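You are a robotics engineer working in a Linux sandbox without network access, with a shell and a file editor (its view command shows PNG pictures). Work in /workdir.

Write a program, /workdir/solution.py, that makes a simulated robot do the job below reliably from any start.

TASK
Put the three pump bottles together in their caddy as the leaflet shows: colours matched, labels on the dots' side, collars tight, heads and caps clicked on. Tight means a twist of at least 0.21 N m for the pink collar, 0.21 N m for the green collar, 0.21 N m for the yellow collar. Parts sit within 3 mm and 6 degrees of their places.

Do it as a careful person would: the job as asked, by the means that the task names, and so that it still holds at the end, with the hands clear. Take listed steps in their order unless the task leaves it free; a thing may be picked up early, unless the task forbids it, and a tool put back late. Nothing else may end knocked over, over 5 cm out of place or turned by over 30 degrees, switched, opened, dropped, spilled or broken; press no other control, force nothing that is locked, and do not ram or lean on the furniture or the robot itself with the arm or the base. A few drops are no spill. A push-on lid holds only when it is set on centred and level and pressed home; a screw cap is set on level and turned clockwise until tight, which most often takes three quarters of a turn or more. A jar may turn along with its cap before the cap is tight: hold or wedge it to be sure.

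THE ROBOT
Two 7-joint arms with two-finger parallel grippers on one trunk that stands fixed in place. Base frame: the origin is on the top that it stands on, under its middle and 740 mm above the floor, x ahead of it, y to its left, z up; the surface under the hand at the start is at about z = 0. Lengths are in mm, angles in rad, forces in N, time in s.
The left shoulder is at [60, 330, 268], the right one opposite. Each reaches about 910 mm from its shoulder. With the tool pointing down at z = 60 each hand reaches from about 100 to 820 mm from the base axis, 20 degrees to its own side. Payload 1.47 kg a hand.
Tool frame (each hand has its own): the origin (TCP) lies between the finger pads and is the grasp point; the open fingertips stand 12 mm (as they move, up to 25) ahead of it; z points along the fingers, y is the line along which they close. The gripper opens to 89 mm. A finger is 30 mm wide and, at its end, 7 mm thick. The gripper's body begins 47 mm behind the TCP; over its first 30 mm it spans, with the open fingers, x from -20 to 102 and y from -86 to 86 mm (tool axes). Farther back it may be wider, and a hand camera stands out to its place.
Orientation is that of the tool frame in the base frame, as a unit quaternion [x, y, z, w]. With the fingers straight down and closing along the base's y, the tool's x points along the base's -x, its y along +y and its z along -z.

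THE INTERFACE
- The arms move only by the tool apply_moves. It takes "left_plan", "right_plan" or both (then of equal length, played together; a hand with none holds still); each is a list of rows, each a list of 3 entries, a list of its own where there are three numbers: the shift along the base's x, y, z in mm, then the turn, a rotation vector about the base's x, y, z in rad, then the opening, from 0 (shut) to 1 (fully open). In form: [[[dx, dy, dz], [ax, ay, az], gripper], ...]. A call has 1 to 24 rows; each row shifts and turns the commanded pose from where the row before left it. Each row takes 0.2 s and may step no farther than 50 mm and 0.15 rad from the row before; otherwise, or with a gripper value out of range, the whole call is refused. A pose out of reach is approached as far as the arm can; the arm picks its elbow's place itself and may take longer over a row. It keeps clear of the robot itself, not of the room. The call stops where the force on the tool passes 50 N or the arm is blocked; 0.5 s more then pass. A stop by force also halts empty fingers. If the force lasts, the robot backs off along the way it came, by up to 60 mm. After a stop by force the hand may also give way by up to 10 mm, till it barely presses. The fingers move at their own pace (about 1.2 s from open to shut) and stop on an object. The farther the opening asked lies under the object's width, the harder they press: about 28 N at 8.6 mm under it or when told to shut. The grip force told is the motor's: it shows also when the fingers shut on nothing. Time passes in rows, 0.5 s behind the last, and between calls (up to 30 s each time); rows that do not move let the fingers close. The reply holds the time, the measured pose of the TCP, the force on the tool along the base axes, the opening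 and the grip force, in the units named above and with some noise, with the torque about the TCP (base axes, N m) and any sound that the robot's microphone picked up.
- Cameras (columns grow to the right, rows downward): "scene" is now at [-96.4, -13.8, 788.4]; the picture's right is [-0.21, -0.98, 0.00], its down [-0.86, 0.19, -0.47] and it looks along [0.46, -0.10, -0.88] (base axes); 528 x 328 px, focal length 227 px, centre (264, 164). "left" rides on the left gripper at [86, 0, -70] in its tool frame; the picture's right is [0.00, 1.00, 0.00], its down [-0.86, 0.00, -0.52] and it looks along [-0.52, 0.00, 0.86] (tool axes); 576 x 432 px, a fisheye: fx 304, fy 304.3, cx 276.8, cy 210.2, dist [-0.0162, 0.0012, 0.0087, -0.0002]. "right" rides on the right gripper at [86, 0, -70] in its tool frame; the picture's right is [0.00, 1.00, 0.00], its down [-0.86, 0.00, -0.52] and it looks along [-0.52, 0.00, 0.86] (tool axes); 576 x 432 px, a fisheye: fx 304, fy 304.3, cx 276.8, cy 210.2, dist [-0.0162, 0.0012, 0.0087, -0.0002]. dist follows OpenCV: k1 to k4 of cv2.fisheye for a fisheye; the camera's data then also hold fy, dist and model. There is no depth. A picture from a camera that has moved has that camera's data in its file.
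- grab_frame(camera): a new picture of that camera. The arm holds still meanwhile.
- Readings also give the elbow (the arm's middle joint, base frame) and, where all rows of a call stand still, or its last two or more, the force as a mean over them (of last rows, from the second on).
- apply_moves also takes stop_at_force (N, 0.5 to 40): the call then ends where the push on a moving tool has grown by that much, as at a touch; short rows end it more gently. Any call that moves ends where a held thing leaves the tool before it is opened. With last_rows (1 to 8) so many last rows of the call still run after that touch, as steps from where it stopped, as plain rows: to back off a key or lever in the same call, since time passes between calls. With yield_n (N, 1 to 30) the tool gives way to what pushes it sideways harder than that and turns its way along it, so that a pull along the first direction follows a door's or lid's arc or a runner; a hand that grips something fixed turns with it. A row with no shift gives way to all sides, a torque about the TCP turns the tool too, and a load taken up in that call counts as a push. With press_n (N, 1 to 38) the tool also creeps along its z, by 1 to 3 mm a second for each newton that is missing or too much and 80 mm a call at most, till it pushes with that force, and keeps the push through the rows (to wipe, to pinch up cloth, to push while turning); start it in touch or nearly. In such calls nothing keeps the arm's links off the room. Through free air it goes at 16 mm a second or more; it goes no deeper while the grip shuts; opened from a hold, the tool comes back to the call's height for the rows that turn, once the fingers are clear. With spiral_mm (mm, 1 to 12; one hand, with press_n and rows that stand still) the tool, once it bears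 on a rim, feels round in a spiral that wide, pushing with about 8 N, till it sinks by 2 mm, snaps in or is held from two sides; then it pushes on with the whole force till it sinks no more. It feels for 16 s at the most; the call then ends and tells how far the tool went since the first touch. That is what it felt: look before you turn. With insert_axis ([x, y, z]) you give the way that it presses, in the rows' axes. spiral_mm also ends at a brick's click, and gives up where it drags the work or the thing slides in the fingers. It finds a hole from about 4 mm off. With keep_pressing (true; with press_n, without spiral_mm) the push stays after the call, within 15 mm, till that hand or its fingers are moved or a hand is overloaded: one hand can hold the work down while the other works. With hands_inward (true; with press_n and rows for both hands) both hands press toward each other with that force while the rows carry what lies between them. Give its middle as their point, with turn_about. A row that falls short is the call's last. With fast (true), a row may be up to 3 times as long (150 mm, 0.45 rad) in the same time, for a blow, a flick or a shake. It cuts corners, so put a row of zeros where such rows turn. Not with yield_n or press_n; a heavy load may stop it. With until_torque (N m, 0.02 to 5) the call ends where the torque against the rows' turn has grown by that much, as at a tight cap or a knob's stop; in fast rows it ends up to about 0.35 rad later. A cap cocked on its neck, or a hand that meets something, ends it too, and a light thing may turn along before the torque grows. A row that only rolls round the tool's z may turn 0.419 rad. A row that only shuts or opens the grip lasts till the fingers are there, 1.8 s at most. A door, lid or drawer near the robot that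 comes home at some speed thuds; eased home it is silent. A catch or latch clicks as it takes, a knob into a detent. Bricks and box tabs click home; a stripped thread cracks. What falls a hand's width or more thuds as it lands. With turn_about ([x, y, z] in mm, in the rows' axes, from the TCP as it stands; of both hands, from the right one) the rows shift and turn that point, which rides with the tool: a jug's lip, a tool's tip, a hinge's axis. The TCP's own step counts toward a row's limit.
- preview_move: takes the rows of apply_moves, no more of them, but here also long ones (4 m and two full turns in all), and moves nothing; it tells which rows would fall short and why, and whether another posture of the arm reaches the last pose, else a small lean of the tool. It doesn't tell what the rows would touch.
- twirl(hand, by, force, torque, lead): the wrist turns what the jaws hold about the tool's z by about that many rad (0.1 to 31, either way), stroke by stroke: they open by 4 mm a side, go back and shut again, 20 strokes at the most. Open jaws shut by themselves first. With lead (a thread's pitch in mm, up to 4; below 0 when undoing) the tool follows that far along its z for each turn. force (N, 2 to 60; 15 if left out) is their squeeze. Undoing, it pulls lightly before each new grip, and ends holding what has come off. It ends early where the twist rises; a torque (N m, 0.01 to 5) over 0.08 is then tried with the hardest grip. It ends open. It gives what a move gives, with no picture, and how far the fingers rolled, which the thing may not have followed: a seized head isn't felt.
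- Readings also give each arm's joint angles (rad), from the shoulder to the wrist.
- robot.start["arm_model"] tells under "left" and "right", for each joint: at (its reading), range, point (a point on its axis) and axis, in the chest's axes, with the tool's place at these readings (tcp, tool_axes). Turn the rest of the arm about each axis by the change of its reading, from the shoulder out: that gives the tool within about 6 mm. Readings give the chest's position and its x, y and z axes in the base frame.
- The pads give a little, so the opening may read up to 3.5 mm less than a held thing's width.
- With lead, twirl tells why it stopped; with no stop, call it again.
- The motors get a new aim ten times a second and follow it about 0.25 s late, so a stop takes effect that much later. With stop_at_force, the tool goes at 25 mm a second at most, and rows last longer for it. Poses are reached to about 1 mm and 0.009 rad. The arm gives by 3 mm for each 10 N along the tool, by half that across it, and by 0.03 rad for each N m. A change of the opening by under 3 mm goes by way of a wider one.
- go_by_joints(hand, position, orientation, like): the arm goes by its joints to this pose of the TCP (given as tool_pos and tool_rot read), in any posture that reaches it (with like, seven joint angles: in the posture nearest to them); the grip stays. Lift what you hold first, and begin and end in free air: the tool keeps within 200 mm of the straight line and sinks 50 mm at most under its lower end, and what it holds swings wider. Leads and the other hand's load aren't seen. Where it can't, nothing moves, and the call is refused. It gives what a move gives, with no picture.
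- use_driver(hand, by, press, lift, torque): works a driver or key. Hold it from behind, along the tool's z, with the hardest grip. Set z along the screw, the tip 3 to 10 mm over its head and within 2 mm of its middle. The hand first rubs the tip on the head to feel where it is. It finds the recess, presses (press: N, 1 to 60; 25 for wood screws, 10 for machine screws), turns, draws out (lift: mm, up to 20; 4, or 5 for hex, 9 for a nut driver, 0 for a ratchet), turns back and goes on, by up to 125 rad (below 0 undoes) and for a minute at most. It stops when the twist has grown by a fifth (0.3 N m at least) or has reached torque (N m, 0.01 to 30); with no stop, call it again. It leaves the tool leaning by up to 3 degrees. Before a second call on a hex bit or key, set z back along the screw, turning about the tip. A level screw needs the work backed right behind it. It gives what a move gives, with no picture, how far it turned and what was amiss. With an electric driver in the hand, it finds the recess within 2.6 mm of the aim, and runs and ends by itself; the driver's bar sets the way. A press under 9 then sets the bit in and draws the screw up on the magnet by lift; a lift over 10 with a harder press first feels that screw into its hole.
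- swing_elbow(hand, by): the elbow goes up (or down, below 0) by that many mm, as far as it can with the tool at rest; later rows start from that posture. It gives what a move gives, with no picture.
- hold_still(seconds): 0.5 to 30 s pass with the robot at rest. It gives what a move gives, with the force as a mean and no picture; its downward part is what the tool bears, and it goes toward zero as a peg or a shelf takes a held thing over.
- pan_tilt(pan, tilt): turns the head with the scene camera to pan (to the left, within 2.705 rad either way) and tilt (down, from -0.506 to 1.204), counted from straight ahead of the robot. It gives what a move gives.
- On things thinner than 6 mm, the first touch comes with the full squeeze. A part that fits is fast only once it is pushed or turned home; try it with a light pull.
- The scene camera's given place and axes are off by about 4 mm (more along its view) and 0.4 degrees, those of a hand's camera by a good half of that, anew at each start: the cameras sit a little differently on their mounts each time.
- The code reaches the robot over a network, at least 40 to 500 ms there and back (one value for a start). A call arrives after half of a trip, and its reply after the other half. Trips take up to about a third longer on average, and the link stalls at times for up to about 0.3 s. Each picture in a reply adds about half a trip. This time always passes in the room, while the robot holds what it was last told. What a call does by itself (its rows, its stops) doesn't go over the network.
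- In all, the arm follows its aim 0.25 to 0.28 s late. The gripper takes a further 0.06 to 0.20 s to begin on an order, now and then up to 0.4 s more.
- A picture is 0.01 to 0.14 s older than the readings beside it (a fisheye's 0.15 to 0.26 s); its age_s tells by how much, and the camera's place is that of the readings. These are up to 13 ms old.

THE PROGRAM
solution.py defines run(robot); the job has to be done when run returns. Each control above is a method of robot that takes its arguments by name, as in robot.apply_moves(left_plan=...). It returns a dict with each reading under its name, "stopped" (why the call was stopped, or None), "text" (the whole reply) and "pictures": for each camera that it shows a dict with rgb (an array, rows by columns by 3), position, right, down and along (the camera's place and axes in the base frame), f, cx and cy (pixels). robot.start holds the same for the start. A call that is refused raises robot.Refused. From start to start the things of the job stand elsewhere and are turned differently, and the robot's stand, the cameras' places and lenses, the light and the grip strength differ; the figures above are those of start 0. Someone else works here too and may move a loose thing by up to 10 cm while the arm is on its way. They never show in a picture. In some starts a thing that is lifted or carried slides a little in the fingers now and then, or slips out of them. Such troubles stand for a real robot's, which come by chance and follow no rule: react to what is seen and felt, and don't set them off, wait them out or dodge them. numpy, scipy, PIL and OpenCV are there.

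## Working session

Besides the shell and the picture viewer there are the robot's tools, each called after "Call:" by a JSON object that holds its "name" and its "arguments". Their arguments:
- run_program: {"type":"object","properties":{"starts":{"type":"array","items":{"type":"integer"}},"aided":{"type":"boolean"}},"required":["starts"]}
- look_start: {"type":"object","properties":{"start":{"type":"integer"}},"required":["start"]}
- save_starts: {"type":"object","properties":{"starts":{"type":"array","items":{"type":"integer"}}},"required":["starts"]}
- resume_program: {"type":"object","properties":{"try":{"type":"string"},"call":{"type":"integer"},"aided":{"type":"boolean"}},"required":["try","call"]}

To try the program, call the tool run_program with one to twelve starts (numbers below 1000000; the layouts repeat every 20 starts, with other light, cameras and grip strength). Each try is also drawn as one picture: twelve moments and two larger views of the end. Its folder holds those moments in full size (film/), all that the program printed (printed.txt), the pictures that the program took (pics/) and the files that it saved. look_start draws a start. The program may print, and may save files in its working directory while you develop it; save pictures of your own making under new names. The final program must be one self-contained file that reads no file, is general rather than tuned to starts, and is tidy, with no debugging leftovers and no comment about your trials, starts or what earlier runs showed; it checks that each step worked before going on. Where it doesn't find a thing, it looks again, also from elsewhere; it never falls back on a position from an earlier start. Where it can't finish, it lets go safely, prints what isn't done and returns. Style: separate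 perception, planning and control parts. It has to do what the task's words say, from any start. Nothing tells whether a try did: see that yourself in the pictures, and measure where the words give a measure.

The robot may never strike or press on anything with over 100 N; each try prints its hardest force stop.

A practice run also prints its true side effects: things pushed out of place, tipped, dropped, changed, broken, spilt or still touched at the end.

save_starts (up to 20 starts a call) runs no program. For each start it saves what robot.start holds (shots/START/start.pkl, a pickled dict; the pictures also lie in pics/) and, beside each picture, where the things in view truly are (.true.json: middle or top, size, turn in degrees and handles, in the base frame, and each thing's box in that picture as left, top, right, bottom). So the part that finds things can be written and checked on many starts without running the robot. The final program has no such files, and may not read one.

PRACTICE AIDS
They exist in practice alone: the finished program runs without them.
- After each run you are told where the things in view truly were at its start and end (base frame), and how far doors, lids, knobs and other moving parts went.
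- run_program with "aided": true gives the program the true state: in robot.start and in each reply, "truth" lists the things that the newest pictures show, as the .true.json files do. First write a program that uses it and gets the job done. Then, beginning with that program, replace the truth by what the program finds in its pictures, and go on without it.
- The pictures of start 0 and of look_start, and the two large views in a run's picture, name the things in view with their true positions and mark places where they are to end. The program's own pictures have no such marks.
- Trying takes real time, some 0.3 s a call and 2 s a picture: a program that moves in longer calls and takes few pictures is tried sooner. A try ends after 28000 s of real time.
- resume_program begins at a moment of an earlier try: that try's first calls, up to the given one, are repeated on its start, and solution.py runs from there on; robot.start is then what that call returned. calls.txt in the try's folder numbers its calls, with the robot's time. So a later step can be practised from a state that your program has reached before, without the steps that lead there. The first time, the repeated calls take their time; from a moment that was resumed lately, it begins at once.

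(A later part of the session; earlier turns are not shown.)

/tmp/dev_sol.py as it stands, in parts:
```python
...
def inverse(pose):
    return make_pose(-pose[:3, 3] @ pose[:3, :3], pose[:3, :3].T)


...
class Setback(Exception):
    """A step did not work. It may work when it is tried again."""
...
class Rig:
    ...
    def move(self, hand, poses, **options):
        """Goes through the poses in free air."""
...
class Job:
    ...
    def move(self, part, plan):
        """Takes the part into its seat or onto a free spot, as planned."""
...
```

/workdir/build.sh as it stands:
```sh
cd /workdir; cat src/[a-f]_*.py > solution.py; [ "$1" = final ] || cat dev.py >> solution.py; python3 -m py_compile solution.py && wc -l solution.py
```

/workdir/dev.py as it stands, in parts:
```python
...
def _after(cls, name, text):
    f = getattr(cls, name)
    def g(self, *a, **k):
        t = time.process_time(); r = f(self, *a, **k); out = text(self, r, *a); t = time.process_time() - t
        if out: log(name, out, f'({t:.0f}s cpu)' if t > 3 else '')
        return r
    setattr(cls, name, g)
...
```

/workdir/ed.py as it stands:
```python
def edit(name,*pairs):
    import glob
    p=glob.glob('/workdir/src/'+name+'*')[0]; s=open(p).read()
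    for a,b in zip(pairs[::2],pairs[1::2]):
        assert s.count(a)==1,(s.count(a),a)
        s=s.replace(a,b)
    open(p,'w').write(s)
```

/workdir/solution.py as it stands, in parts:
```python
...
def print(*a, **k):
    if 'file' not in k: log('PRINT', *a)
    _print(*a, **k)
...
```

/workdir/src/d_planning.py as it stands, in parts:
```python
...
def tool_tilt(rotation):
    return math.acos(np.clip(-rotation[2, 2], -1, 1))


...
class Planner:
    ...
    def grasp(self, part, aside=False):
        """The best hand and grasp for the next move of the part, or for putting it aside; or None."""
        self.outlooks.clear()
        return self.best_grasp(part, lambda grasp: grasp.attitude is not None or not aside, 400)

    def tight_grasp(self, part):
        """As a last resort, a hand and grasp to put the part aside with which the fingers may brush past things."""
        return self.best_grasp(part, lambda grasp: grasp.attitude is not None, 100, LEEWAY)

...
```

```bash
cd /workdir; sed -n 260,500p src/e_control.py; cat dev.py
```

```text
        """Makes sure, after a move, that the part is still between the fingers."""
        load, rig = self.load, self.rig
        try:
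            yield load.hand
        finally:
            if rig.width(load.hand) < load.grasp.width - 3:
                rig.rest(load.hand, 3)
            if rig.width(load.hand) < 3:
                self.scene.lose(load.part, load.part.at(rig.tool(load.hand) @ load.grasp.hold).middle)
                self.load = None
                rig.grip(load.hand, load.grasp.width + 10)
                raise Setback("it slipped out of the fingers")
            if rig.width(load.hand) < load.grasp.width - 3:
                load.grasp = load.grasp._replace(width=rig.width(load.hand))
                raise Setback("it has shifted in the fingers")

    def carry(self, poses, floor=0.0):
        with self.holding() as hand:
            self.rig.descend(hand, poses, self.load.body, floor)

    def feel(self, goal, force, stride=5.0):
        with self.holding() as hand:
            return self.rig.feel(hand, goal, force, stride)

    def look_past_load(self, spin=0.01):
        """Takes a picture, reads from it how the part sits in the hand, and gives it."""
        load = self.load
        with self.holding() as hand:
            view = self.rig.photo(hand)
        tool = self.rig.tool(hand)
        load.grasp = load.grasp._replace(hold=self.scene.fit_hold(load.part, tool, load.grasp.hold, view, spin))
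        view.robot_solid = Solid.union([view.robot_solid, load.part.at(tool @ load.grasp.hold).solid])
        return view

    def check_hold(self, spin=0.01):
        """Makes sure by a picture that the part is held well enough to go into its seat, and gives the picture."""
        view = self.look_past_load(spin)
        if self.load.slide > MATINGS[self.load.part.kind].slide:
            raise Setback("it has slid too far in the fingers")
        return view

    def deliver(self):
        """Carries the part to over its seat or a free spot; gives the pose that it is to get there."""
        hand = self.load.hand
        delivery = self.planner.onward(self.load, self.rig.joints(hand), self.rig.tool(hand))
        if delivery is None:
            raise Setback("there is no clear way to carry it")
        self.carry(delivery.route.poses, self.planner.workspace(hand).floor)
        return delivery.goal

    def let_go(self):
        """Opens the fingers and draws the hand back."""
        load, rig = self.load, self.rig
        tool = rig.tool(load.hand)
        rig.grip(load.hand, max(load.grasp.width + 10, load.grasp.opening))
        self.load = None
        self.scene.moved(load.part, tool @ load.grasp.hold)
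        rig.move(load.hand, [backed_off(tool, standoff(load.part, load.grasp))])

    def set_down(self, goal):
        """Lowers the part from over the goal till it rests, and lets go."""
        load = self.load
        self.look_past_load()
        tool = load.tool_for(goal)
        self.carry([shifted(tool, Z * self.height_over(tool))])
        if not self.feel(shifted(tool, Z * 4), 4.0):
            self.feel(shifted(tool, Z * -6), 3.0, 1.5)
        self.let_go()

    def put_back(self):
        """Returns the part to where it was taken from, or else to a free spot."""
        load, rig, space = self.load, self.rig, self.planner.workspace(self.load.hand)
        over = shifted(load.tool_for(load.origin), Z * lift_height(load.part.at(load.origin)))
        route = space.route(rig.joints(load.hand), rig.tool(load.hand), over, load.body)
        if route is None:
            load.grasp = load.grasp._replace(attitude=rig.tool(load.hand)[:3, :3])
            self.set_down(self.deliver())
        else:
            self.carry(route.poses, space.floor)
            self.set_down(load.origin)

    def put_down_here(self):
        """Lowers the part by feel onto whatever is under it, and lets go."""
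        tool = self.rig.tool(self.load.hand)
        self.feel(shifted(tool, -Z * to_outer(tool, self.load.body.probes)[:, 2].min()), 4.0)
        self.let_go()

    # -- Putting together

    def aim(self, goal):
        """Measures the seat and the part in the hand together; gives the tool's pose at the seat."""
        load, rig = self.load, self.rig
        over = rig.tool(load.hand)
        views = [self.check_hold()]
        beyond = self.planner.overhead_pose(load, rig.joints(load.hand), over)
        if beyond is not None:
            self.carry(beyond + beyond[-1:])
            views = [self.check_hold()]
            self.carry(beyond[-2::-1] + [over])
            views.append(self.check_hold())
        if not self.scene.follow_set(views):
            raise SetInDoubt("the caddy is no longer where it was")
        if not self.scene.follow_base(load.part, views):
            raise SetInDoubt("its bottle is not in its place")
        seat = self.scene.seat(load.part)
        if load.part.kind not in ("bottle", "head"):
            seat[:3, :3] = goal[:3, :3]
        return load.tool_for(seat)

    def height_over(self, tool):
        return self.rig.tool(self.load.hand)[2, 3] - tool[2, 3]

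    def insertions(self, tool):
        """Lowers the part towards its seat, then again a little to each side.

        Yields the tool's pose at the seat each time that the part has got past the rims.
        """
        load = self.load
        mating = MATINGS[load.part.kind]
        height = self.height_over(tool)
        ahead = heading(tool[:3, 1]) - math.pi / 2
        self.carry([shifted(tool, Z * height)])
        for offset in [np.zeros(3)] + [1.3 * mating.play * level(ahead + way * TAU / 4) for way in (0, 2, 1, 3)]:
            aim = shifted(tool, offset)
            for gate in (gate for gate in mating.gates if gate < height):
                if self.feel(shifted(aim, Z * gate), mating.force):
                    break
                with self.holding() as hand:
                    self.rig.settle(hand, shifted(aim, Z * gate), mating.play / 2)
            else:
                self.feel(shifted(aim, Z * mating.end), mating.force, 1.0 if mating.gates[-1] < 20 else 2.5)
            if self.rig.snapped or self.height_over(tool) < mating.inside:
                yield aim
            height = self.height_over(tool)
            height = min([gate for gate in mating.gates if gate > height], default=height + 3) + 0.1
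            self.carry([shifted(aim, Z * height)])

    def press_home(self, tool):
        """Pushes a head or a cap down till it clicks and on to its stop, then eases off; tells whether it clicked."""
        rig, hand = self.rig, self.load.hand
        strain = np.zeros(3)  # how far the commanded place lies beyond the tool's

        def push(depth, force):
            goal = shifted(tool, Z * -depth)
            return np.zeros(3) if self.feel(goal, force, 1.0) else strain + difference(goal, rig.tool(hand))[0]

        for share in (1, 1, 1.3, 1.7):
            if not rig.snapped:
                force = share * PRESS_FORCES[self.load.part.kind]
                strain = push(force / 3, force)
        if rig.snapped and norm(strain) < 8:
            strain = push(3.5, 7.0)
        rig.steps(hand, [(-0.8 * strain, np.zeros(3))])
        return rig.snapped

    def press_level(self, hand, seat):
        """Presses on a head with the shut fingers, since it may click on askew; tells whether it is fully down."""
        rig = self.rig
        opening = rig.openings[hand]
        on_top = make_pose(seat[:3, 3] + Z * (HEAD_HEIGHT + tip_reach(0)), rig.tool(hand)[:3, :3])
        rig.move(hand, [shifted(on_top, Z * 30)])
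        rig.grip(hand, 0)
        rig.move(hand, [shifted(on_top, Z * 10)] * 2)
        rig.feel(hand, shifted(on_top, Z * -2), 3.0, 1.0)
        for share in (1, 1.5):
            rig.rest(hand, 8, press_n=share * PRESS_FORCES["head"])
            height = rig.tool(hand)[2, 3] - on_top[2, 3]
            if rig.snapped and height < 1.5:
                break
        rig.steps(hand, [(Z * 40, np.zeros(3))])
        rig.grip(hand, opening)
        return rig.snapped and abs(height) < 1.5

    def screw_on(self, tool):
        """Turns the collar down its thread till the twist is well over what counts as tight.

        A collar that jams at once or never gets tight is undone again. Tells whether it is tight.
        """
        rig, hand = self.rig, self.load.hand
        rig.rest(hand, 4, press_n=6.0)
        rolled = 0.0
        for _ in range(4):
            stopped = rig.call("twirl", hand=hand, by=2 * TAU, force=15.0, torque=COLLAR_TORQUE, lead=COLLAR_PITCH)
            rolled += rig.reading["fingers rolled"]
            if "torque asked for" in str(stopped):
                if rolled > 1.5 * TAU:
                    return True
                break
            rig.feel(hand, make_pose(tool[:3, 3] + Z * 2.5, rig.tool(hand)[:3, :3]), 5.0)
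        rig.call("twirl", hand=hand, by=-min(rolled + TAU, 4 * TAU), force=40.0, lead=-COLLAR_PITCH)
        rig.grip(hand, 0)
        return False

    def fasten(self, tool):
        kind = self.load.part.kind
        return self.screw_on(tool) if kind == "collar" else kind not in PRESS_FORCES or self.press_home(tool)

    def is_stuck(self, tool):
        """Lifts the part a little. If the bottle comes along, sets both down again and tells so."""
        part = self.load.part
        if part.kind in ("bottle", "pump"):
            return False
        lift = max(self.height_over(tool), 20)
        self.carry([shifted(tool, Z * lift)])
        if not self.scene.is_raised(self.scene.parts["bottle", part.colour], [self.look_past_load()], lift):
            return False
        self.feel(shifted(tool, Z * -3), 8.0, 2.5)
        return True

    def fit(self):
        """Puts the part in the hand into its seat and lets go; tells whether it was felt to get fast."""
        hand, part, goal = self.load.hand, self.load.part, self.deliver()
        height = self.rig.tool(hand)[2, 3]
        self.rig.snapped = False
        for _ in range(2):
            tool = self.aim(goal)
            fast = any(self.fasten(aim) for aim in self.insertions(tool))
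            if fast or self.is_stuck(tool):
                with contextlib.suppress(Setback):
                    self.let_go()
                    if part.kind == "head":
                        fast = self.press_level(hand, self.scene.seat(part))
                return fast
            self.carry([shifted(tool, Z * (height - tool[2, 3]))])
        raise SetInDoubt("it does not go on")

    def turn_head(self, hand, head, grasp, angle):
        """Turns a head on its pump about the vertical."""
        self.travel(hand, backed_off(head.pose @ inverse(grasp.hold), standoff(head, grasp)), grasp.opening)
        self.take(hand, head, grasp)
        count = math.ceil(abs(angle) / 0.05)
        try:
            self.rig.steps(hand, [(np.zeros(3), Z * angle / count)] * count, until_torque=0.15)
        finally:
            self.let_go()


# ---- DEV HOOKS ----
import pickle, time, traceback, os, sys
np.set_printoptions(precision=1, suppress=True, linewidth=250)
cv2.setNumThreads(1)
_LOG = open('log.txt', 'w'); _CL = open('calls.log', 'w')
_TN = {'bottle': 'bottle', 'pump': 'pump', 'collar': 'collar', 'head': 'pump head', 'cap': 'travel cap'}
_S = {'t': 0, 'n': 0, 'truth': {}, 'job': None}
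def log(*a): print(f"{_S['t']:.0f}s #{_S['n']}", *a, file=_LOG, flush=True)
_print = print
def print(*a, **k):
    if 'file' not in k: log('PRINT', *a)
    _print(*a, **k)
def _centre(kind, pose):
    return to_outer(pose, {'bottle': [0, 0, 53], 'pump': [0, 0, -33.5], 'collar': [0, 0, 9], 'head': [0, -3, 7.5], 'cap': [0, 0, 32], 'caddy': [0, 0, 20]}[kind])
def _truth(th): return _S['truth'].get((th.colour + ' ' + _TN[th.kind]) if th.colour else 'bottle caddy')
def _err(th, pose=None):
    pose = th.pose if pose is None else pose; t = _truth(th)
    if pose is None: return 'LOST' + (f' true {t["centre"]}' if t else '')
    if t is None: return f'{_centre(th.kind, pose)} tilt {np.degrees(tilt_of(pose)):.0f}'
    y = f" yaw{np.degrees(wrap(heading(pose[:3, 0]) - np.radians(t['yaw']))):+.0f}" if th.kind in ('bottle', 'head', 'caddy') and t['tilt'] < 5 else ''
    return f"err{_centre(th.kind, pose) - t['centre']} tilt {t['tilt']}{np.degrees(tilt_of(pose)) - t['tilt']:+.0f}{y}"
class _Proxy:
    def __init__(s, robot):
        s.robot, s.start, s.Refused = robot, dict(robot.start), robot.Refused
        s.out = None; s.note('start', {}, s.start)
    def note(s, name, kw, r):
        _S['t'] = r.get('time_s', _S['t'])
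        job = _S['job']; held = job and job.hands.load and _truth(job.hands.load.part)
        for t in r.get('truth') or []:
            old = _S['truth'].get(t['name'])
            if old and 'centre' in t and old is not held and (norm(np.subtract(t['centre'], old['centre'])) > 3 or abs(t.get('tilt', 0) - old.get('tilt', 0)) > 5):
                log('TRUTH MOVE', t['name'], old['centre'], old['yaw'], old.get('tilt'), '->', t['centre'], t['yaw'], t.get('tilt'))
            _S['truth'][t['name']] = t
        h = kw.get('hand') or kw.get('camera') or ('left' if 'left_plan' in kw else 'right')
        rows = kw.get(h + '_plan'); held = job and job.hands.load and _truth(job.hands.load.part)
        extra = {k: v for k, v in r.items() if not k.startswith(('left_', 'right_', 'chest', 'head', 'stopped in')) and v is not None and k not in ('text', 'truth', 'pictures', 'time_s', 'arm_model', 'taken') and 'joints allow' not in k}
        if extra.get('stopped'): extra['stopped'] = extra['stopped'].split('; the commanded')[0].replace('the force on the tool changed by as much as was asked', 'FORCE')
        if h + '_tool_pos' in r:
            T = make_pose(r[h + '_tool_pos'], Rotation.from_quat(r[h + '_tool_rot']).as_matrix())
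            _print(_S['n'], _S['t'], name[:5], h[0], f'{len(rows)}x{np.sum([x[0] for x in rows], 0)}' if rows else '', {k: v for k, v in kw.items() if k[:4] in ('stop', 'pres', 'by', 'unti')} or '',
                   r[h + '_tool_pos'], f'y{heading(T[:3, 1]) - math.pi / 2:.2f} t{tool_tilt(T):.2f}', 'F', r[h + '_wrist_force'], 'M', r[h + '_moment'], 'w', r[h + '_grip_width'], extra or '',
                   np.round(r[h + '_joint angles'], 2).tolist() if name == 'go_by_joints' or extra.get('stopped') else '', f"held {to_inner(T, held['centre'])} {held['tilt']}" if held else '', file=_CL, flush=True)
        if extra.get('heard') not in (None, 'snap'): log('HEARD', extra['heard'])
        if s.out:
            rec = dict(r); rec['pictures'] = {c: dict(p, rgb=None) for c, p in (r.get('pictures') or {}).items()} if name == 'grab_frame' else {}
            pickle.dump((name, kw, rec), s.out); s.out.flush()
    def __getattr__(s, name):
        def call(**kw):
            r = getattr(s.robot, name)(**kw); _S['n'] += 1; s.note(name, kw, r); return r
        return call
def _after(cls, name, text):
    f = getattr(cls, name)
    def g(self, *a, **k):
        t = time.process_time(); r = f(self, *a, **k); out = text(self, r, *a); t = time.process_time() - t
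        if out: log(name, out, f'({t:.0f}s cpu)' if t > 3 else '')
        return r
    setattr(cls, name, g)
def _surveyed(job, r):
    return '\n   ' + '\n   '.join([f'caddy {_err(job.scene.caddy)} leaflet {job.scene.leaflet.pose is not None} boards {len(job.scene.boards)} rack {job.scene.rack.pose is not None}'] + [f'{p.name} LOST' for p in job.scene.parts.values() if p.pose is None])
_after(Job, 'survey', _surveyed)
_after(Scene, 'orient_caddy', lambda s, r: f'{r:.2f}')
_after(Scene, 'update', lambda s, r, p, first: f'{p.name} q{r.quality:.2f} lead{r.lead:.2f} since{p.since} {_err(p)}')
_after(Planner, 'grasp', lambda s, r, p, *a: 'NONE' if r is None else f'{p.name} {r[0]} tilt{np.degrees(tool_tilt(p.pose @ inverse(r[1].hold))):.0f}>{"seat" if r[1].attitude is None else round(np.degrees(tool_tilt(r[1].attitude)))} open{r[1].opening:.0f}')
_after(Hands, 'pick', lambda s, r, h, p, g: f'w{s.load.grasp.width} {_err(p, s.rig.tool(h) @ s.load.grasp.hold)}')
_after(Scene, 'fit_hold', lambda s, r, p, tool, hold, view, spin: f'v{view.number} d{to_outer(r, p.shape.middle) - to_outer(hold, p.shape.middle)} {np.degrees(difference(r, hold)[1])} {_err(p, tool @ r)}')
_follow = Scene.follow
def _f(s, things, riders, views, *a, **k):
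    th = things[0]; p = th.pose; r = _follow(s, things, riders, views, *a, **k)
    log('  follow', th.name, len(things), r, 'q', np.round([s.quality(t, views) for t in things], 2).tolist(), f'd{(th.pose - p)[:2, 3]} {_err(th)}'); return r
Scene.follow = _f
_after(Scene, 'is_raised', lambda s, r, b, *a: f"{r} {_err(b)}")
_feel = Hands.feel
def _g(s, goal, force, stride=5.0):
    load = s.load; r = _feel(s, goal, force, stride)
    if load.grasp.attitude is None and (r or stride < 5):
        log('  feel', force, 'touch' if r else 'free', 'h%.1f' % ((s.rig.tool(load.hand) @ load.grasp.hold)[2, 3] - SEAT_HEIGHTS[load.part.kind]), 'off', (s.rig.tool(load.hand) - goal)[:2, 3], 'snap' * s.rig.snapped)
    return r
Hands.feel = _g
_after(Hands, 'screw_on', lambda s, r, t: f'{r} {_truth(s.load.part)}')
_install = Job.install
def _in(s, p):
    if not p.seated: _install(s, p); log('install', f'{p.name} seated={p.seated} {_err(p)}\n')
Job.install = _in
_run = run
_init = Job.__init__
def _i(s, robot): _init(s, robot); _S['job'] = s
Job.__init__ = _i
def run(robot):
    try: _run(_Proxy(robot))
    except Exception:
        log(traceback.format_exc()); _print(traceback.format_exc()[-600:])
    log('END cpu %.0f' % time.process_time())
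_after(Scene, 'seat_offset', lambda s, r, p, v: f'{p.name} {r and np.array([r[0], np.degrees(r[1]), np.degrees(r[2])])} {_err(p, s.seat(p))}')
_after(Scene, 'label_score', lambda s, r, *a: f'{r:.2f}')
_after(Scene, 'still_there', lambda s, r, p, first: f'{p.name} {r} {_err(p)}' if r is False else '')
_after(Scene, 'find_furniture', lambda s, r: f'{r and r.name} table {s.table.ravel()}')
_after(Scene, 'find_set', lambda s, r, f: _err(s.caddy))
_after(Hands, 'look', lambda s, r, *a: '' if r else 'NO LOOK')
_after(Hands, 'turn_head', lambda s, r, *a: 'TURNED')
def _sb(s, text): Exception.__init__(s, text); log('SETBACK', text[:170])
Setback.__init__ = _sb
_fh = Job.free_hand
def _fh2(s):
    if isinstance(sys.exc_info()[1], ValueError): log('VALUEERROR', traceback.format_exc())
    _fh(s)
Job.free_hand = _fh2
_after(Planner, 'gets_hemmed_in', lambda s, r, p: f'{p.name} {r}')
import json
_deliver = Hands.deliver
def _dl(s):
    load = s.load
    state = dict(hand=load.hand, key=[load.part.kind, load.part.colour], joints=s.rig.joints(load.hand).tolist(), tool=s.rig.tool(load.hand).tolist(), hold=load.grasp.hold.tolist(), width=load.grasp.width,
                 opening=load.grasp.opening, attitude=None if load.grasp.attitude is None else load.grasp.attitude.tolist(), table=s.scene.table.tolist(), planned=_S.get('planned'),
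                 things={t.name: (t.pose.tolist(), t.seated) for t in s.scene.things()}, boards=[b.pose.tolist() for b in s.scene.boards])
    try: return _deliver(s)
    except Setback as e:
        if 'no clear way' in str(e): open(f'deliver_{_S["n"]}.txt', 'w').write(json.dumps(state))
        raise
Hands.deliver = _dl
_pg = Planner.grasp
def _pg2(s, p, *a, **k):
    r = _pg(s, p, *a, **k)
    if r: _S['planned'] = [p.pose.tolist(), r[1].hold.tolist(), r[1].width]
    return r
Planner.grasp = _pg2
_fhold = Scene.fit_hold
def _fq(s, p, tool, hold, view, spin):
    r = _fhold(s, p, tool, hold, view, spin); log('  holdq', p.kind, '%.2f' % s.quality(p.at(tool @ r), [view])); return r
Scene.fit_hold = _fq
_after(Hands, 'press_level', lambda s, r, h, seat: f"{r} {[(t['centre'], t['tilt']) for t in _S['truth'].values() if 'head' in t['name'] and norm(np.subtract(t['centre'], seat[:3, 3])) < 25]}")
```

```bash
cd /workdir; cat > z1.py <<'EOF'
from ed import edit
edit('f_', '''        """Puts aside a neighbour that keeps the fingers from the part."""
''', '''        """Puts aside a neighbour that keeps the fingers from the part, or else the part itself by a tight grasp."""
''', '''                self.move(other, plan)
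                return
        raise Setback("there is no way to take it")
''', '''                self.move(other, plan)
                return
        plan = self.planner.tight_grasp(part)
        if plan is None:
            raise Setback("there is no way to take it")
        self.move(part, plan)
''', '''                    plan = self.planner.grasp(part, aside=True)
                    if plan is not None:
                        self.move(part, plan)
''', '''                    plan = self.planner.grasp(part, aside=True) or self.planner.tight_grasp(part)
                    if plan is not None:
                        self.move(part, plan)
''')
EOF
python3 z1.py; cat >> dev.py <<'EOF'
_after(Planner, 'tight_grasp', lambda s, r, p: 'NONE' if r is None else f'TIGHT {p.name} {r[0]} tilt{np.degrees(tool_tilt(p.pose @ inverse(r[1].hold))):.0f}>{round(np.degrees(tool_tilt(r[1].attitude)))} open{r[1].opening:.0f}')
EOF
awk 'length>120' src/*.py; sh build.sh; diff -r src src_033; grep -n "hemmed\|NONE\|SETBACK" runs/033_start230/log.txt | head -30; grep -n "yellow head" runs/033_start230/log.txt | head
```

```text
2815 solution.py
diff -r src/d_planning.py src_033/d_planning.py
12d11
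< LEEWAY = 1.8  # by how much the gaps may be cut where the fingers go down by feel and nothing else works
158,159c157,158
<     def __init__(self, scene, arm, other_arm, without=(), leeway=0.0):
<         self.arm, self.leeway = arm, leeway
---
>     def __init__(self, scene, arm, other_arm, without=()):
>         self.arm = arm
183c182
<         gap = min(body.distance(tool, cloud) + self.leeway, 3 * probes[:, 2].min(), self.wall_gap(probes),
---
>         gap = min(body.distance(tool, cloud), 3 * probes[:, 2].min(), self.wall_gap(probes),
186,187c185
<             board_gap = min(self.boards.distance(probes).min(), body.distance(tool, self.board_rims))
<             gap = min(gap, 3 * (board_gap + self.leeway))
---
>             gap = min(gap, 3 * self.boards.distance(probes).min(), 3 * body.distance(tool, self.board_rims))
357,358c355,356
<     def workspace(self, hand, without=(), leeway=0.0):
<         return Workspace(self.scene, self.arms[hand], self.parked[other_hand(hand)], without, leeway)
---
>     def workspace(self, hand, without=()):
>         return Workspace(self.scene, self.arms[hand], self.parked[other_hand(hand)], without)
485,488d482
<     def tight_grasp(self, part):
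<         """As a last resort, a hand and grasp to put the part aside with which the fingers may brush past things."""
<         return self.best_grasp(part, lambda grasp: grasp.attitude is not None, 100, LEEWAY)
< 
494c488
<     def best_grasp(self, part, suits, limit, leeway=0.0):
---
>     def best_grasp(self, part, suits, limit):
496c490
<         spaces = {hand: self.workspace(hand, [part], leeway) for hand in HANDS if ranges[hand] < REACH}
---
>         spaces = {hand: self.workspace(hand, [part]) for hand in HANDS if ranges[hand] < REACH}
diff -r src/f_job.py src_033/f_job.py
166c166
<         """Puts aside a neighbour that keeps the fingers from the part, or else the part itself by a tight grasp."""
---
>         """Puts aside a neighbour that keeps the fingers from the part."""
175,178c175
<         plan = self.planner.tight_grasp(part)
<         if plan is None:
<             raise Setback("there is no way to take it")
<         self.move(part, plan)
---
>         raise Setback("there is no way to take it")
201c198
<                     plan = self.planner.grasp(part, aside=True) or self.planner.tight_grasp(part)
---
>                     plan = self.planner.grasp(part, aside=True)
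6:135s #88 gets_hemmed_in green head False (11s cpu)
8:135s #88 gets_hemmed_in yellow head False (8s cpu)
10:135s #88 gets_hemmed_in green head False (10s cpu)
12:135s #88 gets_hemmed_in yellow head False (7s cpu)
251:1339s #685 grasp NONE 
252:1339s #685 SETBACK there is no way to take it
255:1349s #691 grasp NONE 
256:1349s #691 SETBACK there is no way to take it
259:1358s #697 grasp NONE 
260:1358s #697 SETBACK there is no way to take it
263:1367s #703 grasp NONE 
264:1367s #703 SETBACK there is no way to take it
267:1377s #709 grasp NONE 
268:1377s #709 SETBACK there is no way to take it
271:1387s #715 grasp NONE 
272:1387s #715 SETBACK there is no way to take it
275:1397s #721 grasp NONE 
276:1397s #721 SETBACK there is no way to take it
279:1407s #727 grasp NONE 
280:1407s #727 SETBACK there is no way to take it
285:1418s #733 grasp NONE 
286:1418s #733 SETBACK there is no way to take it
289:1428s #739 grasp NONE 
290:1428s #739 SETBACK there is no way to take it
293:1439s #745 grasp NONE 
294:1439s #745 SETBACK there is no way to take it
297:1449s #751 grasp NONE 
298:1449s #751 SETBACK there is no way to take it
301:1459s #757 grasp NONE 
302:1459s #757 SETBACK there is no way to take it
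7:135s #88 grasp yellow head right tilt22>22 open31 (8s cpu)
8:135s #88 gets_hemmed_in yellow head False (8s cpu)
11:135s #88 grasp yellow head right tilt22>22 open31 (7s cpu)
12:135s #88 gets_hemmed_in yellow head False (7s cpu)
250:1339s #685 update yellow head q0.68 lead0.66 since0 err[-0.5 -0.1 -0. ] tilt 90+0 
253:1339s #685 PRINT Setback with the yellow head: there is no way to take it.
254:1349s #691 update yellow head q0.68 lead0.91 since0 err[-0.5 -0.1 -0. ] tilt 90+0 
257:1349s #691 PRINT Setback with the yellow head: there is no way to take it.
258:1358s #697 update yellow head q0.67 lead0.91 since0 err[-0.5 -0.1 -0. ] tilt 90+0 
261:1358s #697 PRINT Setback with the yellow head: there is no way to take it.
```

Call:
{"name": "run_program", "arguments": {"starts": [230,250,270], "aided": true}}

```text
start 230: the program ran to its end; ended at 1756 s after 932 calls; force stops 0; side effects: none; picture: runs/034_start230/film.png
truly, at the start (base frame, mm): bottle caddy middle [191.0, -149.0, 20.0], turned -109.0 degrees; pink bottle middle [138.0, 254.0, 53.0], turned 46.0 degrees; pink pump middle [413.0, -510.0, 83.0], turned -90.0 degrees; green bottle middle [343.0, -88.0, 53.0], turned -73.0 degrees; green pump middle [413.0, -370.0, 83.0], turned -90.0 degrees; yellow bottle middle [544.0, 286.0, 53.0], turned -35.0 degrees; yellow pump middle [413.0, -440.0, 83.0], turned -90.0 degrees; pink collar middle [450.0, -632.0, 9.0], turned 36.0 degrees; pink pump head middle [57.0, -425.0, 8.0], turned -169.0 degrees; pink travel cap middle [280.0, 357.0, 32.0], turned -61.0 degrees; green collar middle [255.0, -618.0, 9.0], turned 42.0 degrees; green pump head middle [192.0, -307.0, 8.0], turned 77.0 degrees; green travel cap middle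 [209.0, 85.0, 40.0], turned 87.0 degrees; yellow collar middle [487.0, -403.0, 9.0], turned 114.0 degrees; yellow pump head middle [192.0, -345.0, 8.0], turned -98.0 degrees; yellow travel cap middle [418.0, -111.0, 32.0], turned 50.0 degrees
truly, at the end (base frame, mm): bottle caddy middle [191.0, -149.0, 20.0], turned -109.0 degrees; pink bottle middle [216.0, -79.0, 63.0], turned -108.0 degrees; green bottle middle [191.0, -149.0, 63.0], turned -109.0 degrees; green pump middle [191.0, -149.0, 82.0], turned -84.0 degrees; yellow bottle middle [166.0, -220.0, 63.0], turned -109.0 degrees; yellow pump middle [166.0, -220.0, 82.0], turned -80.0 degrees; pink collar middle [216.0, -79.0, 112.0], turned 25.0 degrees; pink pump head middle [213.0, -78.0, 144.0], turned -110.0 degrees; pink travel cap middle [216.0, -79.0, 126.0], turned -77.0 degrees; green collar middle [191.0, -149.0, 112.0], turned 24.0 degrees; green pump head middle [188.0, -148.0, 144.0], turned -109.0 degrees; green travel cap middle [191.0, -149.0, 126.0], turned 62.0 degrees; yellow collar middle [166.0, -220.0, 112.0], turned 59.0 degrees; yellow pump head middle [163.0, -219.0, 144.0], turned -109.0 degrees; yellow travel cap middle [166.0, -220.0, 126.0], turned 78.0 degrees; bottle leaflet middle [560.0, -150.0, 133.0], turned -90.0 degrees
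Setback with the green collar: it is no longer where it was.
Setback with the yellow head: the fingers met something on the way to it.
Setback with the yellow head: it lies otherwise than it seemed.
All three bottles are put together.

start 250: the program ran to its end; ended at 1936 s after 1118 calls; force stops 0; side effects: none; picture: runs/034_start250/film.png
truly, at the start (base frame, mm): bottle caddy middle [191.0, -149.0, 20.0], turned -109.0 degrees; pink bottle middle [138.0, 254.0, 53.0], turned 46.0 degrees; pink pump middle [413.0, -510.0, 83.0], turned -90.0 degrees; green bottle middle [343.0, -88.0, 53.0], turned -73.0 degrees; green pump middle [413.0, -370.0, 83.0], turned -90.0 degrees; yellow bottle middle [544.0, 286.0, 53.0], turned -35.0 degrees; yellow pump middle [413.0, -440.0, 83.0], turned -90.0 degrees; pink collar middle [450.0, -632.0, 9.0], turned 36.0 degrees; pink travel cap middle [280.0, 357.0, 32.0], turned -61.0 degrees; green collar middle [255.0, -618.0, 9.0], turned 42.0 degrees; green pump head middle [192.0, -307.0, 8.0], turned 77.0 degrees; green travel cap middle [209.0, 85.0, 40.0], turned 87.0 degrees; yellow collar middle [487.0, -403.0, 9.0], turned 114.0 degrees; yellow pump head middle [192.0, -345.0, 8.0], turned -98.0 degrees; yellow travel cap middle [418.0, -111.0, 32.0], turned 50.0 degrees; bottle leaflet middle [560.0, -150.0, 133.0], turned -90.0 degrees
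truly, at the end (base frame, mm): bottle caddy middle [191.0, -149.0, 20.0], turned -109.0 degrees; pink bottle middle [216.0, -78.0, 63.0], turned -109.0 degrees; pink pump middle [217.0, -78.0, 82.0], turned -88.0 degrees; green bottle middle [191.0, -149.0, 63.0], turned -110.0 degrees; green pump middle [191.0, -148.0, 82.0], turned -97.0 degrees; yellow bottle middle [166.0, -221.0, 63.0], turned -109.0 degrees; yellow pump middle [166.0, -221.0, 82.0], turned -80.0 degrees; pink collar middle [216.0, -78.0, 112.0], turned 34.0 degrees; pink pump head middle [214.0, -77.0, 144.0], turned -110.0 degrees; pink travel cap middle [216.0, -78.0, 126.0], turned -66.0 degrees; green collar middle [191.0, -149.0, 112.0], turned 31.0 degrees; green pump head middle [188.0, -147.0, 144.0], turned -110.0 degrees; green travel cap middle [191.0, -149.0, 126.0], turned 83.0 degrees; yellow collar middle [166.0, -221.0, 112.0], turned 139.0 degrees; yellow pump head middle [163.0, -220.0, 144.0], turned -111.0 degrees; yellow travel cap middle [166.0, -221.0, 126.0], turned -38.0 degrees
Setback with the yellow bottle: it slipped out of the fingers.
Setback with the yellow bottle: it lies otherwise than it seemed.
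All three bottles are put together.

start 270: the program ran to its end; ended at 1893 s after 1011 calls; force stops 0; side effects: none; picture: runs/034_start270/film.png
truly, at the start (base frame, mm): bottle caddy middle [191.0, -149.0, 20.0], turned -109.0 degrees; pink bottle middle [138.0, 254.0, 53.0], turned 46.0 degrees; pink pump middle [413.0, -510.0, 83.0], turned -90.0 degrees; green bottle middle [343.0, -88.0, 53.0], turned -73.0 degrees; green pump middle [413.0, -370.0, 83.0], turned -90.0 degrees; yellow bottle middle [544.0, 286.0, 53.0], turned -35.0 degrees; yellow pump middle [413.0, -440.0, 83.0], turned -90.0 degrees; pink collar middle [450.0, -632.0, 9.0], turned 36.0 degrees; pink travel cap middle [280.0, 357.0, 32.0], turned -61.0 degrees; green collar middle [255.0, -618.0, 9.0], turned 42.0 degrees; green pump head middle [192.0, -307.0, 8.0], turned 77.0 degrees; green travel cap middle [209.0, 85.0, 40.0], turned 87.0 degrees; yellow collar middle [487.0, -403.0, 9.0], turned 114.0 degrees; yellow pump head middle [192.0, -345.0, 8.0], turned -98.0 degrees; yellow travel cap middle [418.0, -111.0, 32.0], turned 50.0 degrees; bottle leaflet middle [560.0, -150.0, 133.0], turned -90.0 degrees
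truly, at the end (base frame, mm): bottle caddy middle [191.0, -149.0, 20.0], turned -109.0 degrees; pink bottle middle [216.0, -78.0, 63.0], turned -109.0 degrees; pink pump middle [216.0, -77.0, 82.0], turned -88.0 degrees; green bottle middle [191.0, -149.0, 63.0], turned -110.0 degrees; green pump middle [190.0, -149.0, 82.0], turned -90.0 degrees; yellow bottle middle [166.0, -220.0, 63.0], turned -108.0 degrees; yellow pump middle [165.0, -220.0, 82.0], turned -71.0 degrees; pink collar middle [216.0, -78.0, 112.0], turned 27.0 degrees; pink pump head middle [213.0, -76.0, 144.0], turned -109.0 degrees; pink travel cap middle [216.0, -78.0, 126.0], turned -54.0 degrees; green collar middle [191.0, -149.0, 112.0], turned 36.0 degrees; green pump head middle [187.0, -147.0, 144.0], turned -110.0 degrees; green travel cap middle [191.0, -149.0, 126.0], turned 86.0 degrees; yellow collar middle [166.0, -220.0, 112.0], turned 23.0 degrees; yellow pump head middle [162.0, -218.0, 144.0], turned -113.0 degrees; yellow travel cap middle [166.0, -220.0, 126.0], turned 75.0 degrees
Setback with the pink cap: it is no longer where it was.
All three bottles are put together.
```

```bash
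cd /workdir; grep "TIGHT\|SETBACK\|HEARD\|VALUEERROR\|NO LOOK\|LOST\|TURNED\|is_raised\|Traceback\|NONE\|TRUTH MOVE\|press_level" runs/034_*/log.txt | cut -c1-230
```

```text
runs/034_start230/log.txt:734s #402 TRUTH MOVE green collar [255.0, -618.0, 9.0] 42.0 0 -> [178.0, -611.0, 9.0] 45.0 0
runs/034_start230/log.txt:735s #404 SETBACK it is no longer where it was
runs/034_start230/log.txt:1236s #598 press_level True [([213.0, -77.0, 144.0], 1)] 
runs/034_start230/log.txt:1352s #676 press_level True [([188.0, -148.0, 144.0], 0)] 
runs/034_start230/log.txt:1369s #692 grasp NONE 
runs/034_start230/log.txt:1369s #692 tight_grasp TIGHT yellow head right tilt22>22 open38 (5s cpu)
runs/034_start230/log.txt:1388s #698 SETBACK the fingers met something on the way to it
runs/034_start230/log.txt:1394s #704 grasp NONE 
runs/034_start230/log.txt:1394s #704 tight_grasp TIGHT yellow head right tilt37>37 open38 (5s cpu)
runs/034_start230/log.txt:1512s #765 SETBACK it lies otherwise than it seemed
runs/034_start230/log.txt:1579s #810 press_level True [([164.0, -219.0, 144.0], 0)] 
runs/034_start250/log.txt:381s #230 TRUTH MOVE yellow travel cap [418.0, -111.0, 32.0] 50.0 0 -> [425.0, -118.0, 32.0] 45.0 0
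runs/034_start250/log.txt:381s #230 HEARD thud
runs/034_start250/log.txt:381s #230 SETBACK the right hand did not arrive (stopped in row 18 (right hand): the held thing left the tool; the commanded pose is now the measured one)
runs/034_start250/log.txt:384s #232 SETBACK it slipped out of the fingers
runs/034_start250/log.txt:406s #248 update yellow bottle q0.37 lead0.00 since52 LOST true [398.0, -23.0, 28.0] 
runs/034_start250/log.txt:562s #350 SETBACK it lies otherwise than it seemed
runs/034_start250/log.txt:1419s #767 press_level True [([214.0, -77.0, 144.0], 1)] 
runs/034_start250/log.txt:1534s #847 press_level True [([188.0, -147.0, 144.0], 1)] 
runs/034_start250/log.txt:1550s #863 grasp NONE 
runs/034_start250/log.txt:1550s #863 tight_grasp TIGHT yellow head right tilt22>22 open38 (6s cpu)
runs/034_start250/log.txt:1571s #871 TRUTH MOVE yellow pump head [192.0, -345.0, 8.0] -98.0 90 -> [192.0, -348.0, 9.0] 92.0 89
runs/034_start250/log.txt:1613s #897 TRUTH MOVE yellow pump head [323.0, -221.0, 9.0] 91.0 90 -> [323.0, -225.0, 10.0] 93.0 90
runs/034_start250/log.txt:1709s #954 press_level True [([162.0, -218.0, 144.0], 0)] 
runs/034_start250/log.txt:1910s #1098 is_raised False err[-0.3  0.4 -0. ] tilt 0+0 yaw+1 
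runs/034_start270/log.txt:1305s #636 press_level True [([213.0, -76.0, 144.0], 1)] 
runs/034_start270/log.txt:1425s #713 press_level True [([188.0, -147.0, 144.0], 1)] 
runs/034_start270/log.txt:1443s #729 grasp NONE 
runs/034_start270/log.txt:1443s #729 tight_grasp TIGHT yellow head right tilt22>22 open38 (4s cpu)
runs/034_start270/log.txt:1612s #820 press_level True [([163.0, -219.0, 144.0], 1)] 
runs/034_start270/log.txt:1643s #839 TRUTH MOVE pink travel cap [280.0, 357.0, 32.0] -61.0 0 -> [236.0, 301.0, 32.0] -61.0 0
runs/034_start270/log.txt:1643s #841 SETBACK it is no longer where it was
```

View /workdir/runs/034_start230/film.png

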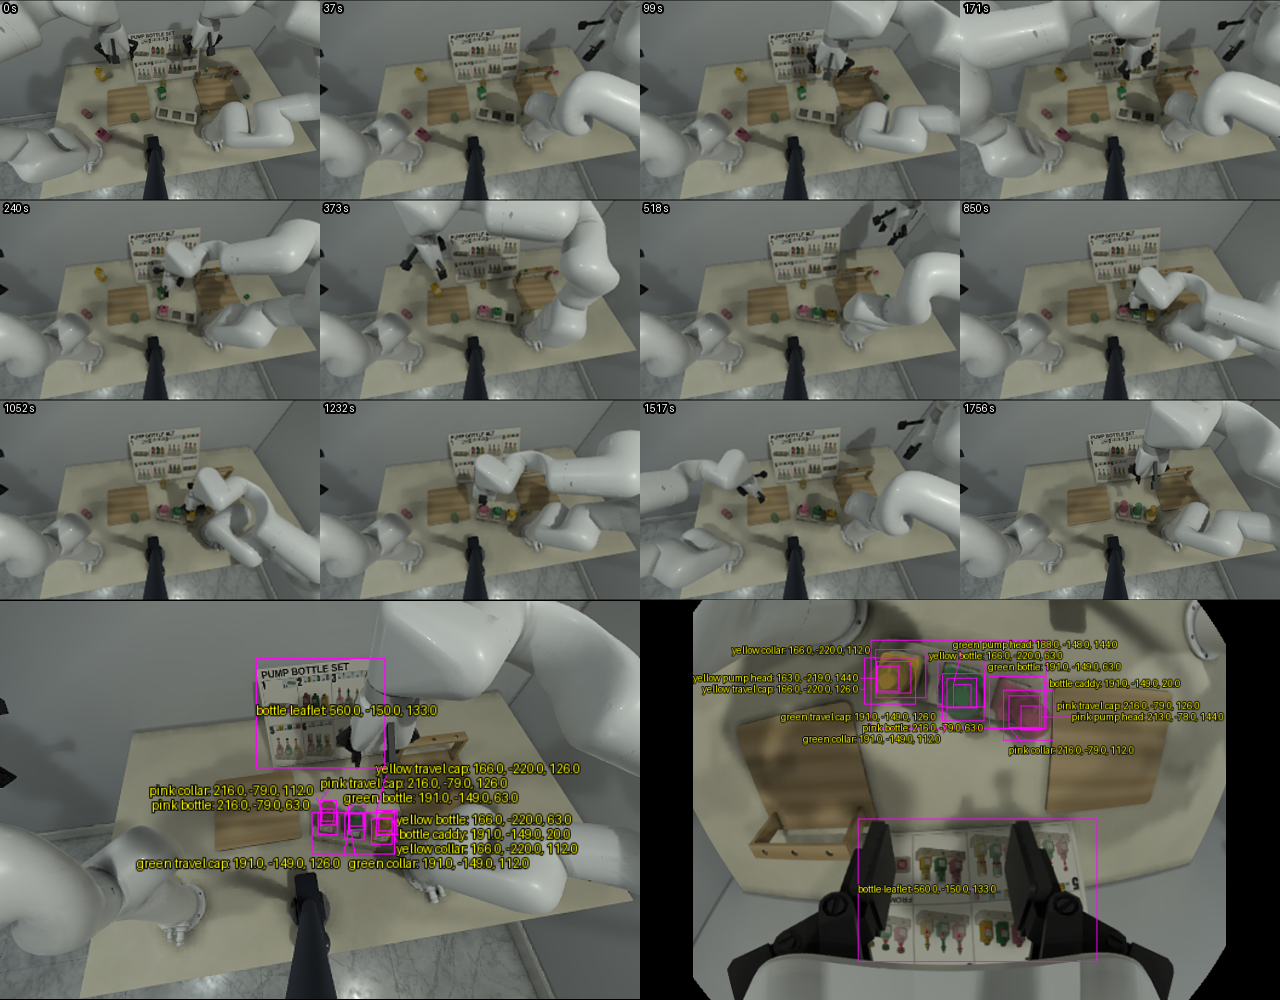

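```bash
cd /workdir; cp -r src src_034; sh build.sh final; cp solution.py final_034.py; awk 'length>120' solution.py; python3 -m pyflakes solution.py 2>&1 | head; head -40 solution.py; grep -n "open(\|pickle\|truth\|start [0-9]\|TODO\|debug" solution.py; python3 - <<'EOF'
import ast,re,collections
src=open('/workdir/solution.py').read()
t=ast.parse(src)
names=[n.name for n in ast.walk(t) if isinstance(n,(ast.FunctionDef,ast.ClassDef))]
names+= [x.id for n in t.body if isinstance(n,ast.Assign) for tg in n.targets for x in ast.walk(tg) if isinstance(x,ast.Name)]
print([n for n in set(names) if len(re.findall(r'\b'+n+r'\b',src))<2])
EOF
```

```text
2682 solution.py
python3.13: No module named pyflakes
"""Puts three pump bottles together in their caddy.

The file has six parts: geometry, models, perception, planning, control and the job.
Lengths are in mm, angles in rad, forces in N. A pose is a 4 x 4 matrix in the base frame.
"""
import contextlib
import copy
import functools
import heapq
import itertools
import math
from collections import namedtuple

import cv2
import numpy as np
from scipy import ndimage
from scipy.spatial.transform import Rotation

# ======================================================================================
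# Geometry
# ======================================================================================

X, Y, Z = np.eye(3)
TAU = 2 * math.pi


def turn(vector):
    """The rotation matrix of a rotation vector."""
    return cv2.Rodrigues(np.asarray(vector, float))[0]


def turn_vector(matrix):
    """The rotation vector of a rotation matrix."""
    return cv2.Rodrigues(np.ascontiguousarray(matrix))[0].ravel()


def make_pose(position=(0, 0, 0), rotation=None):
    pose = np.eye(4)
    pose[:3, 3] = position
    if rotation is not None:
['run']
```

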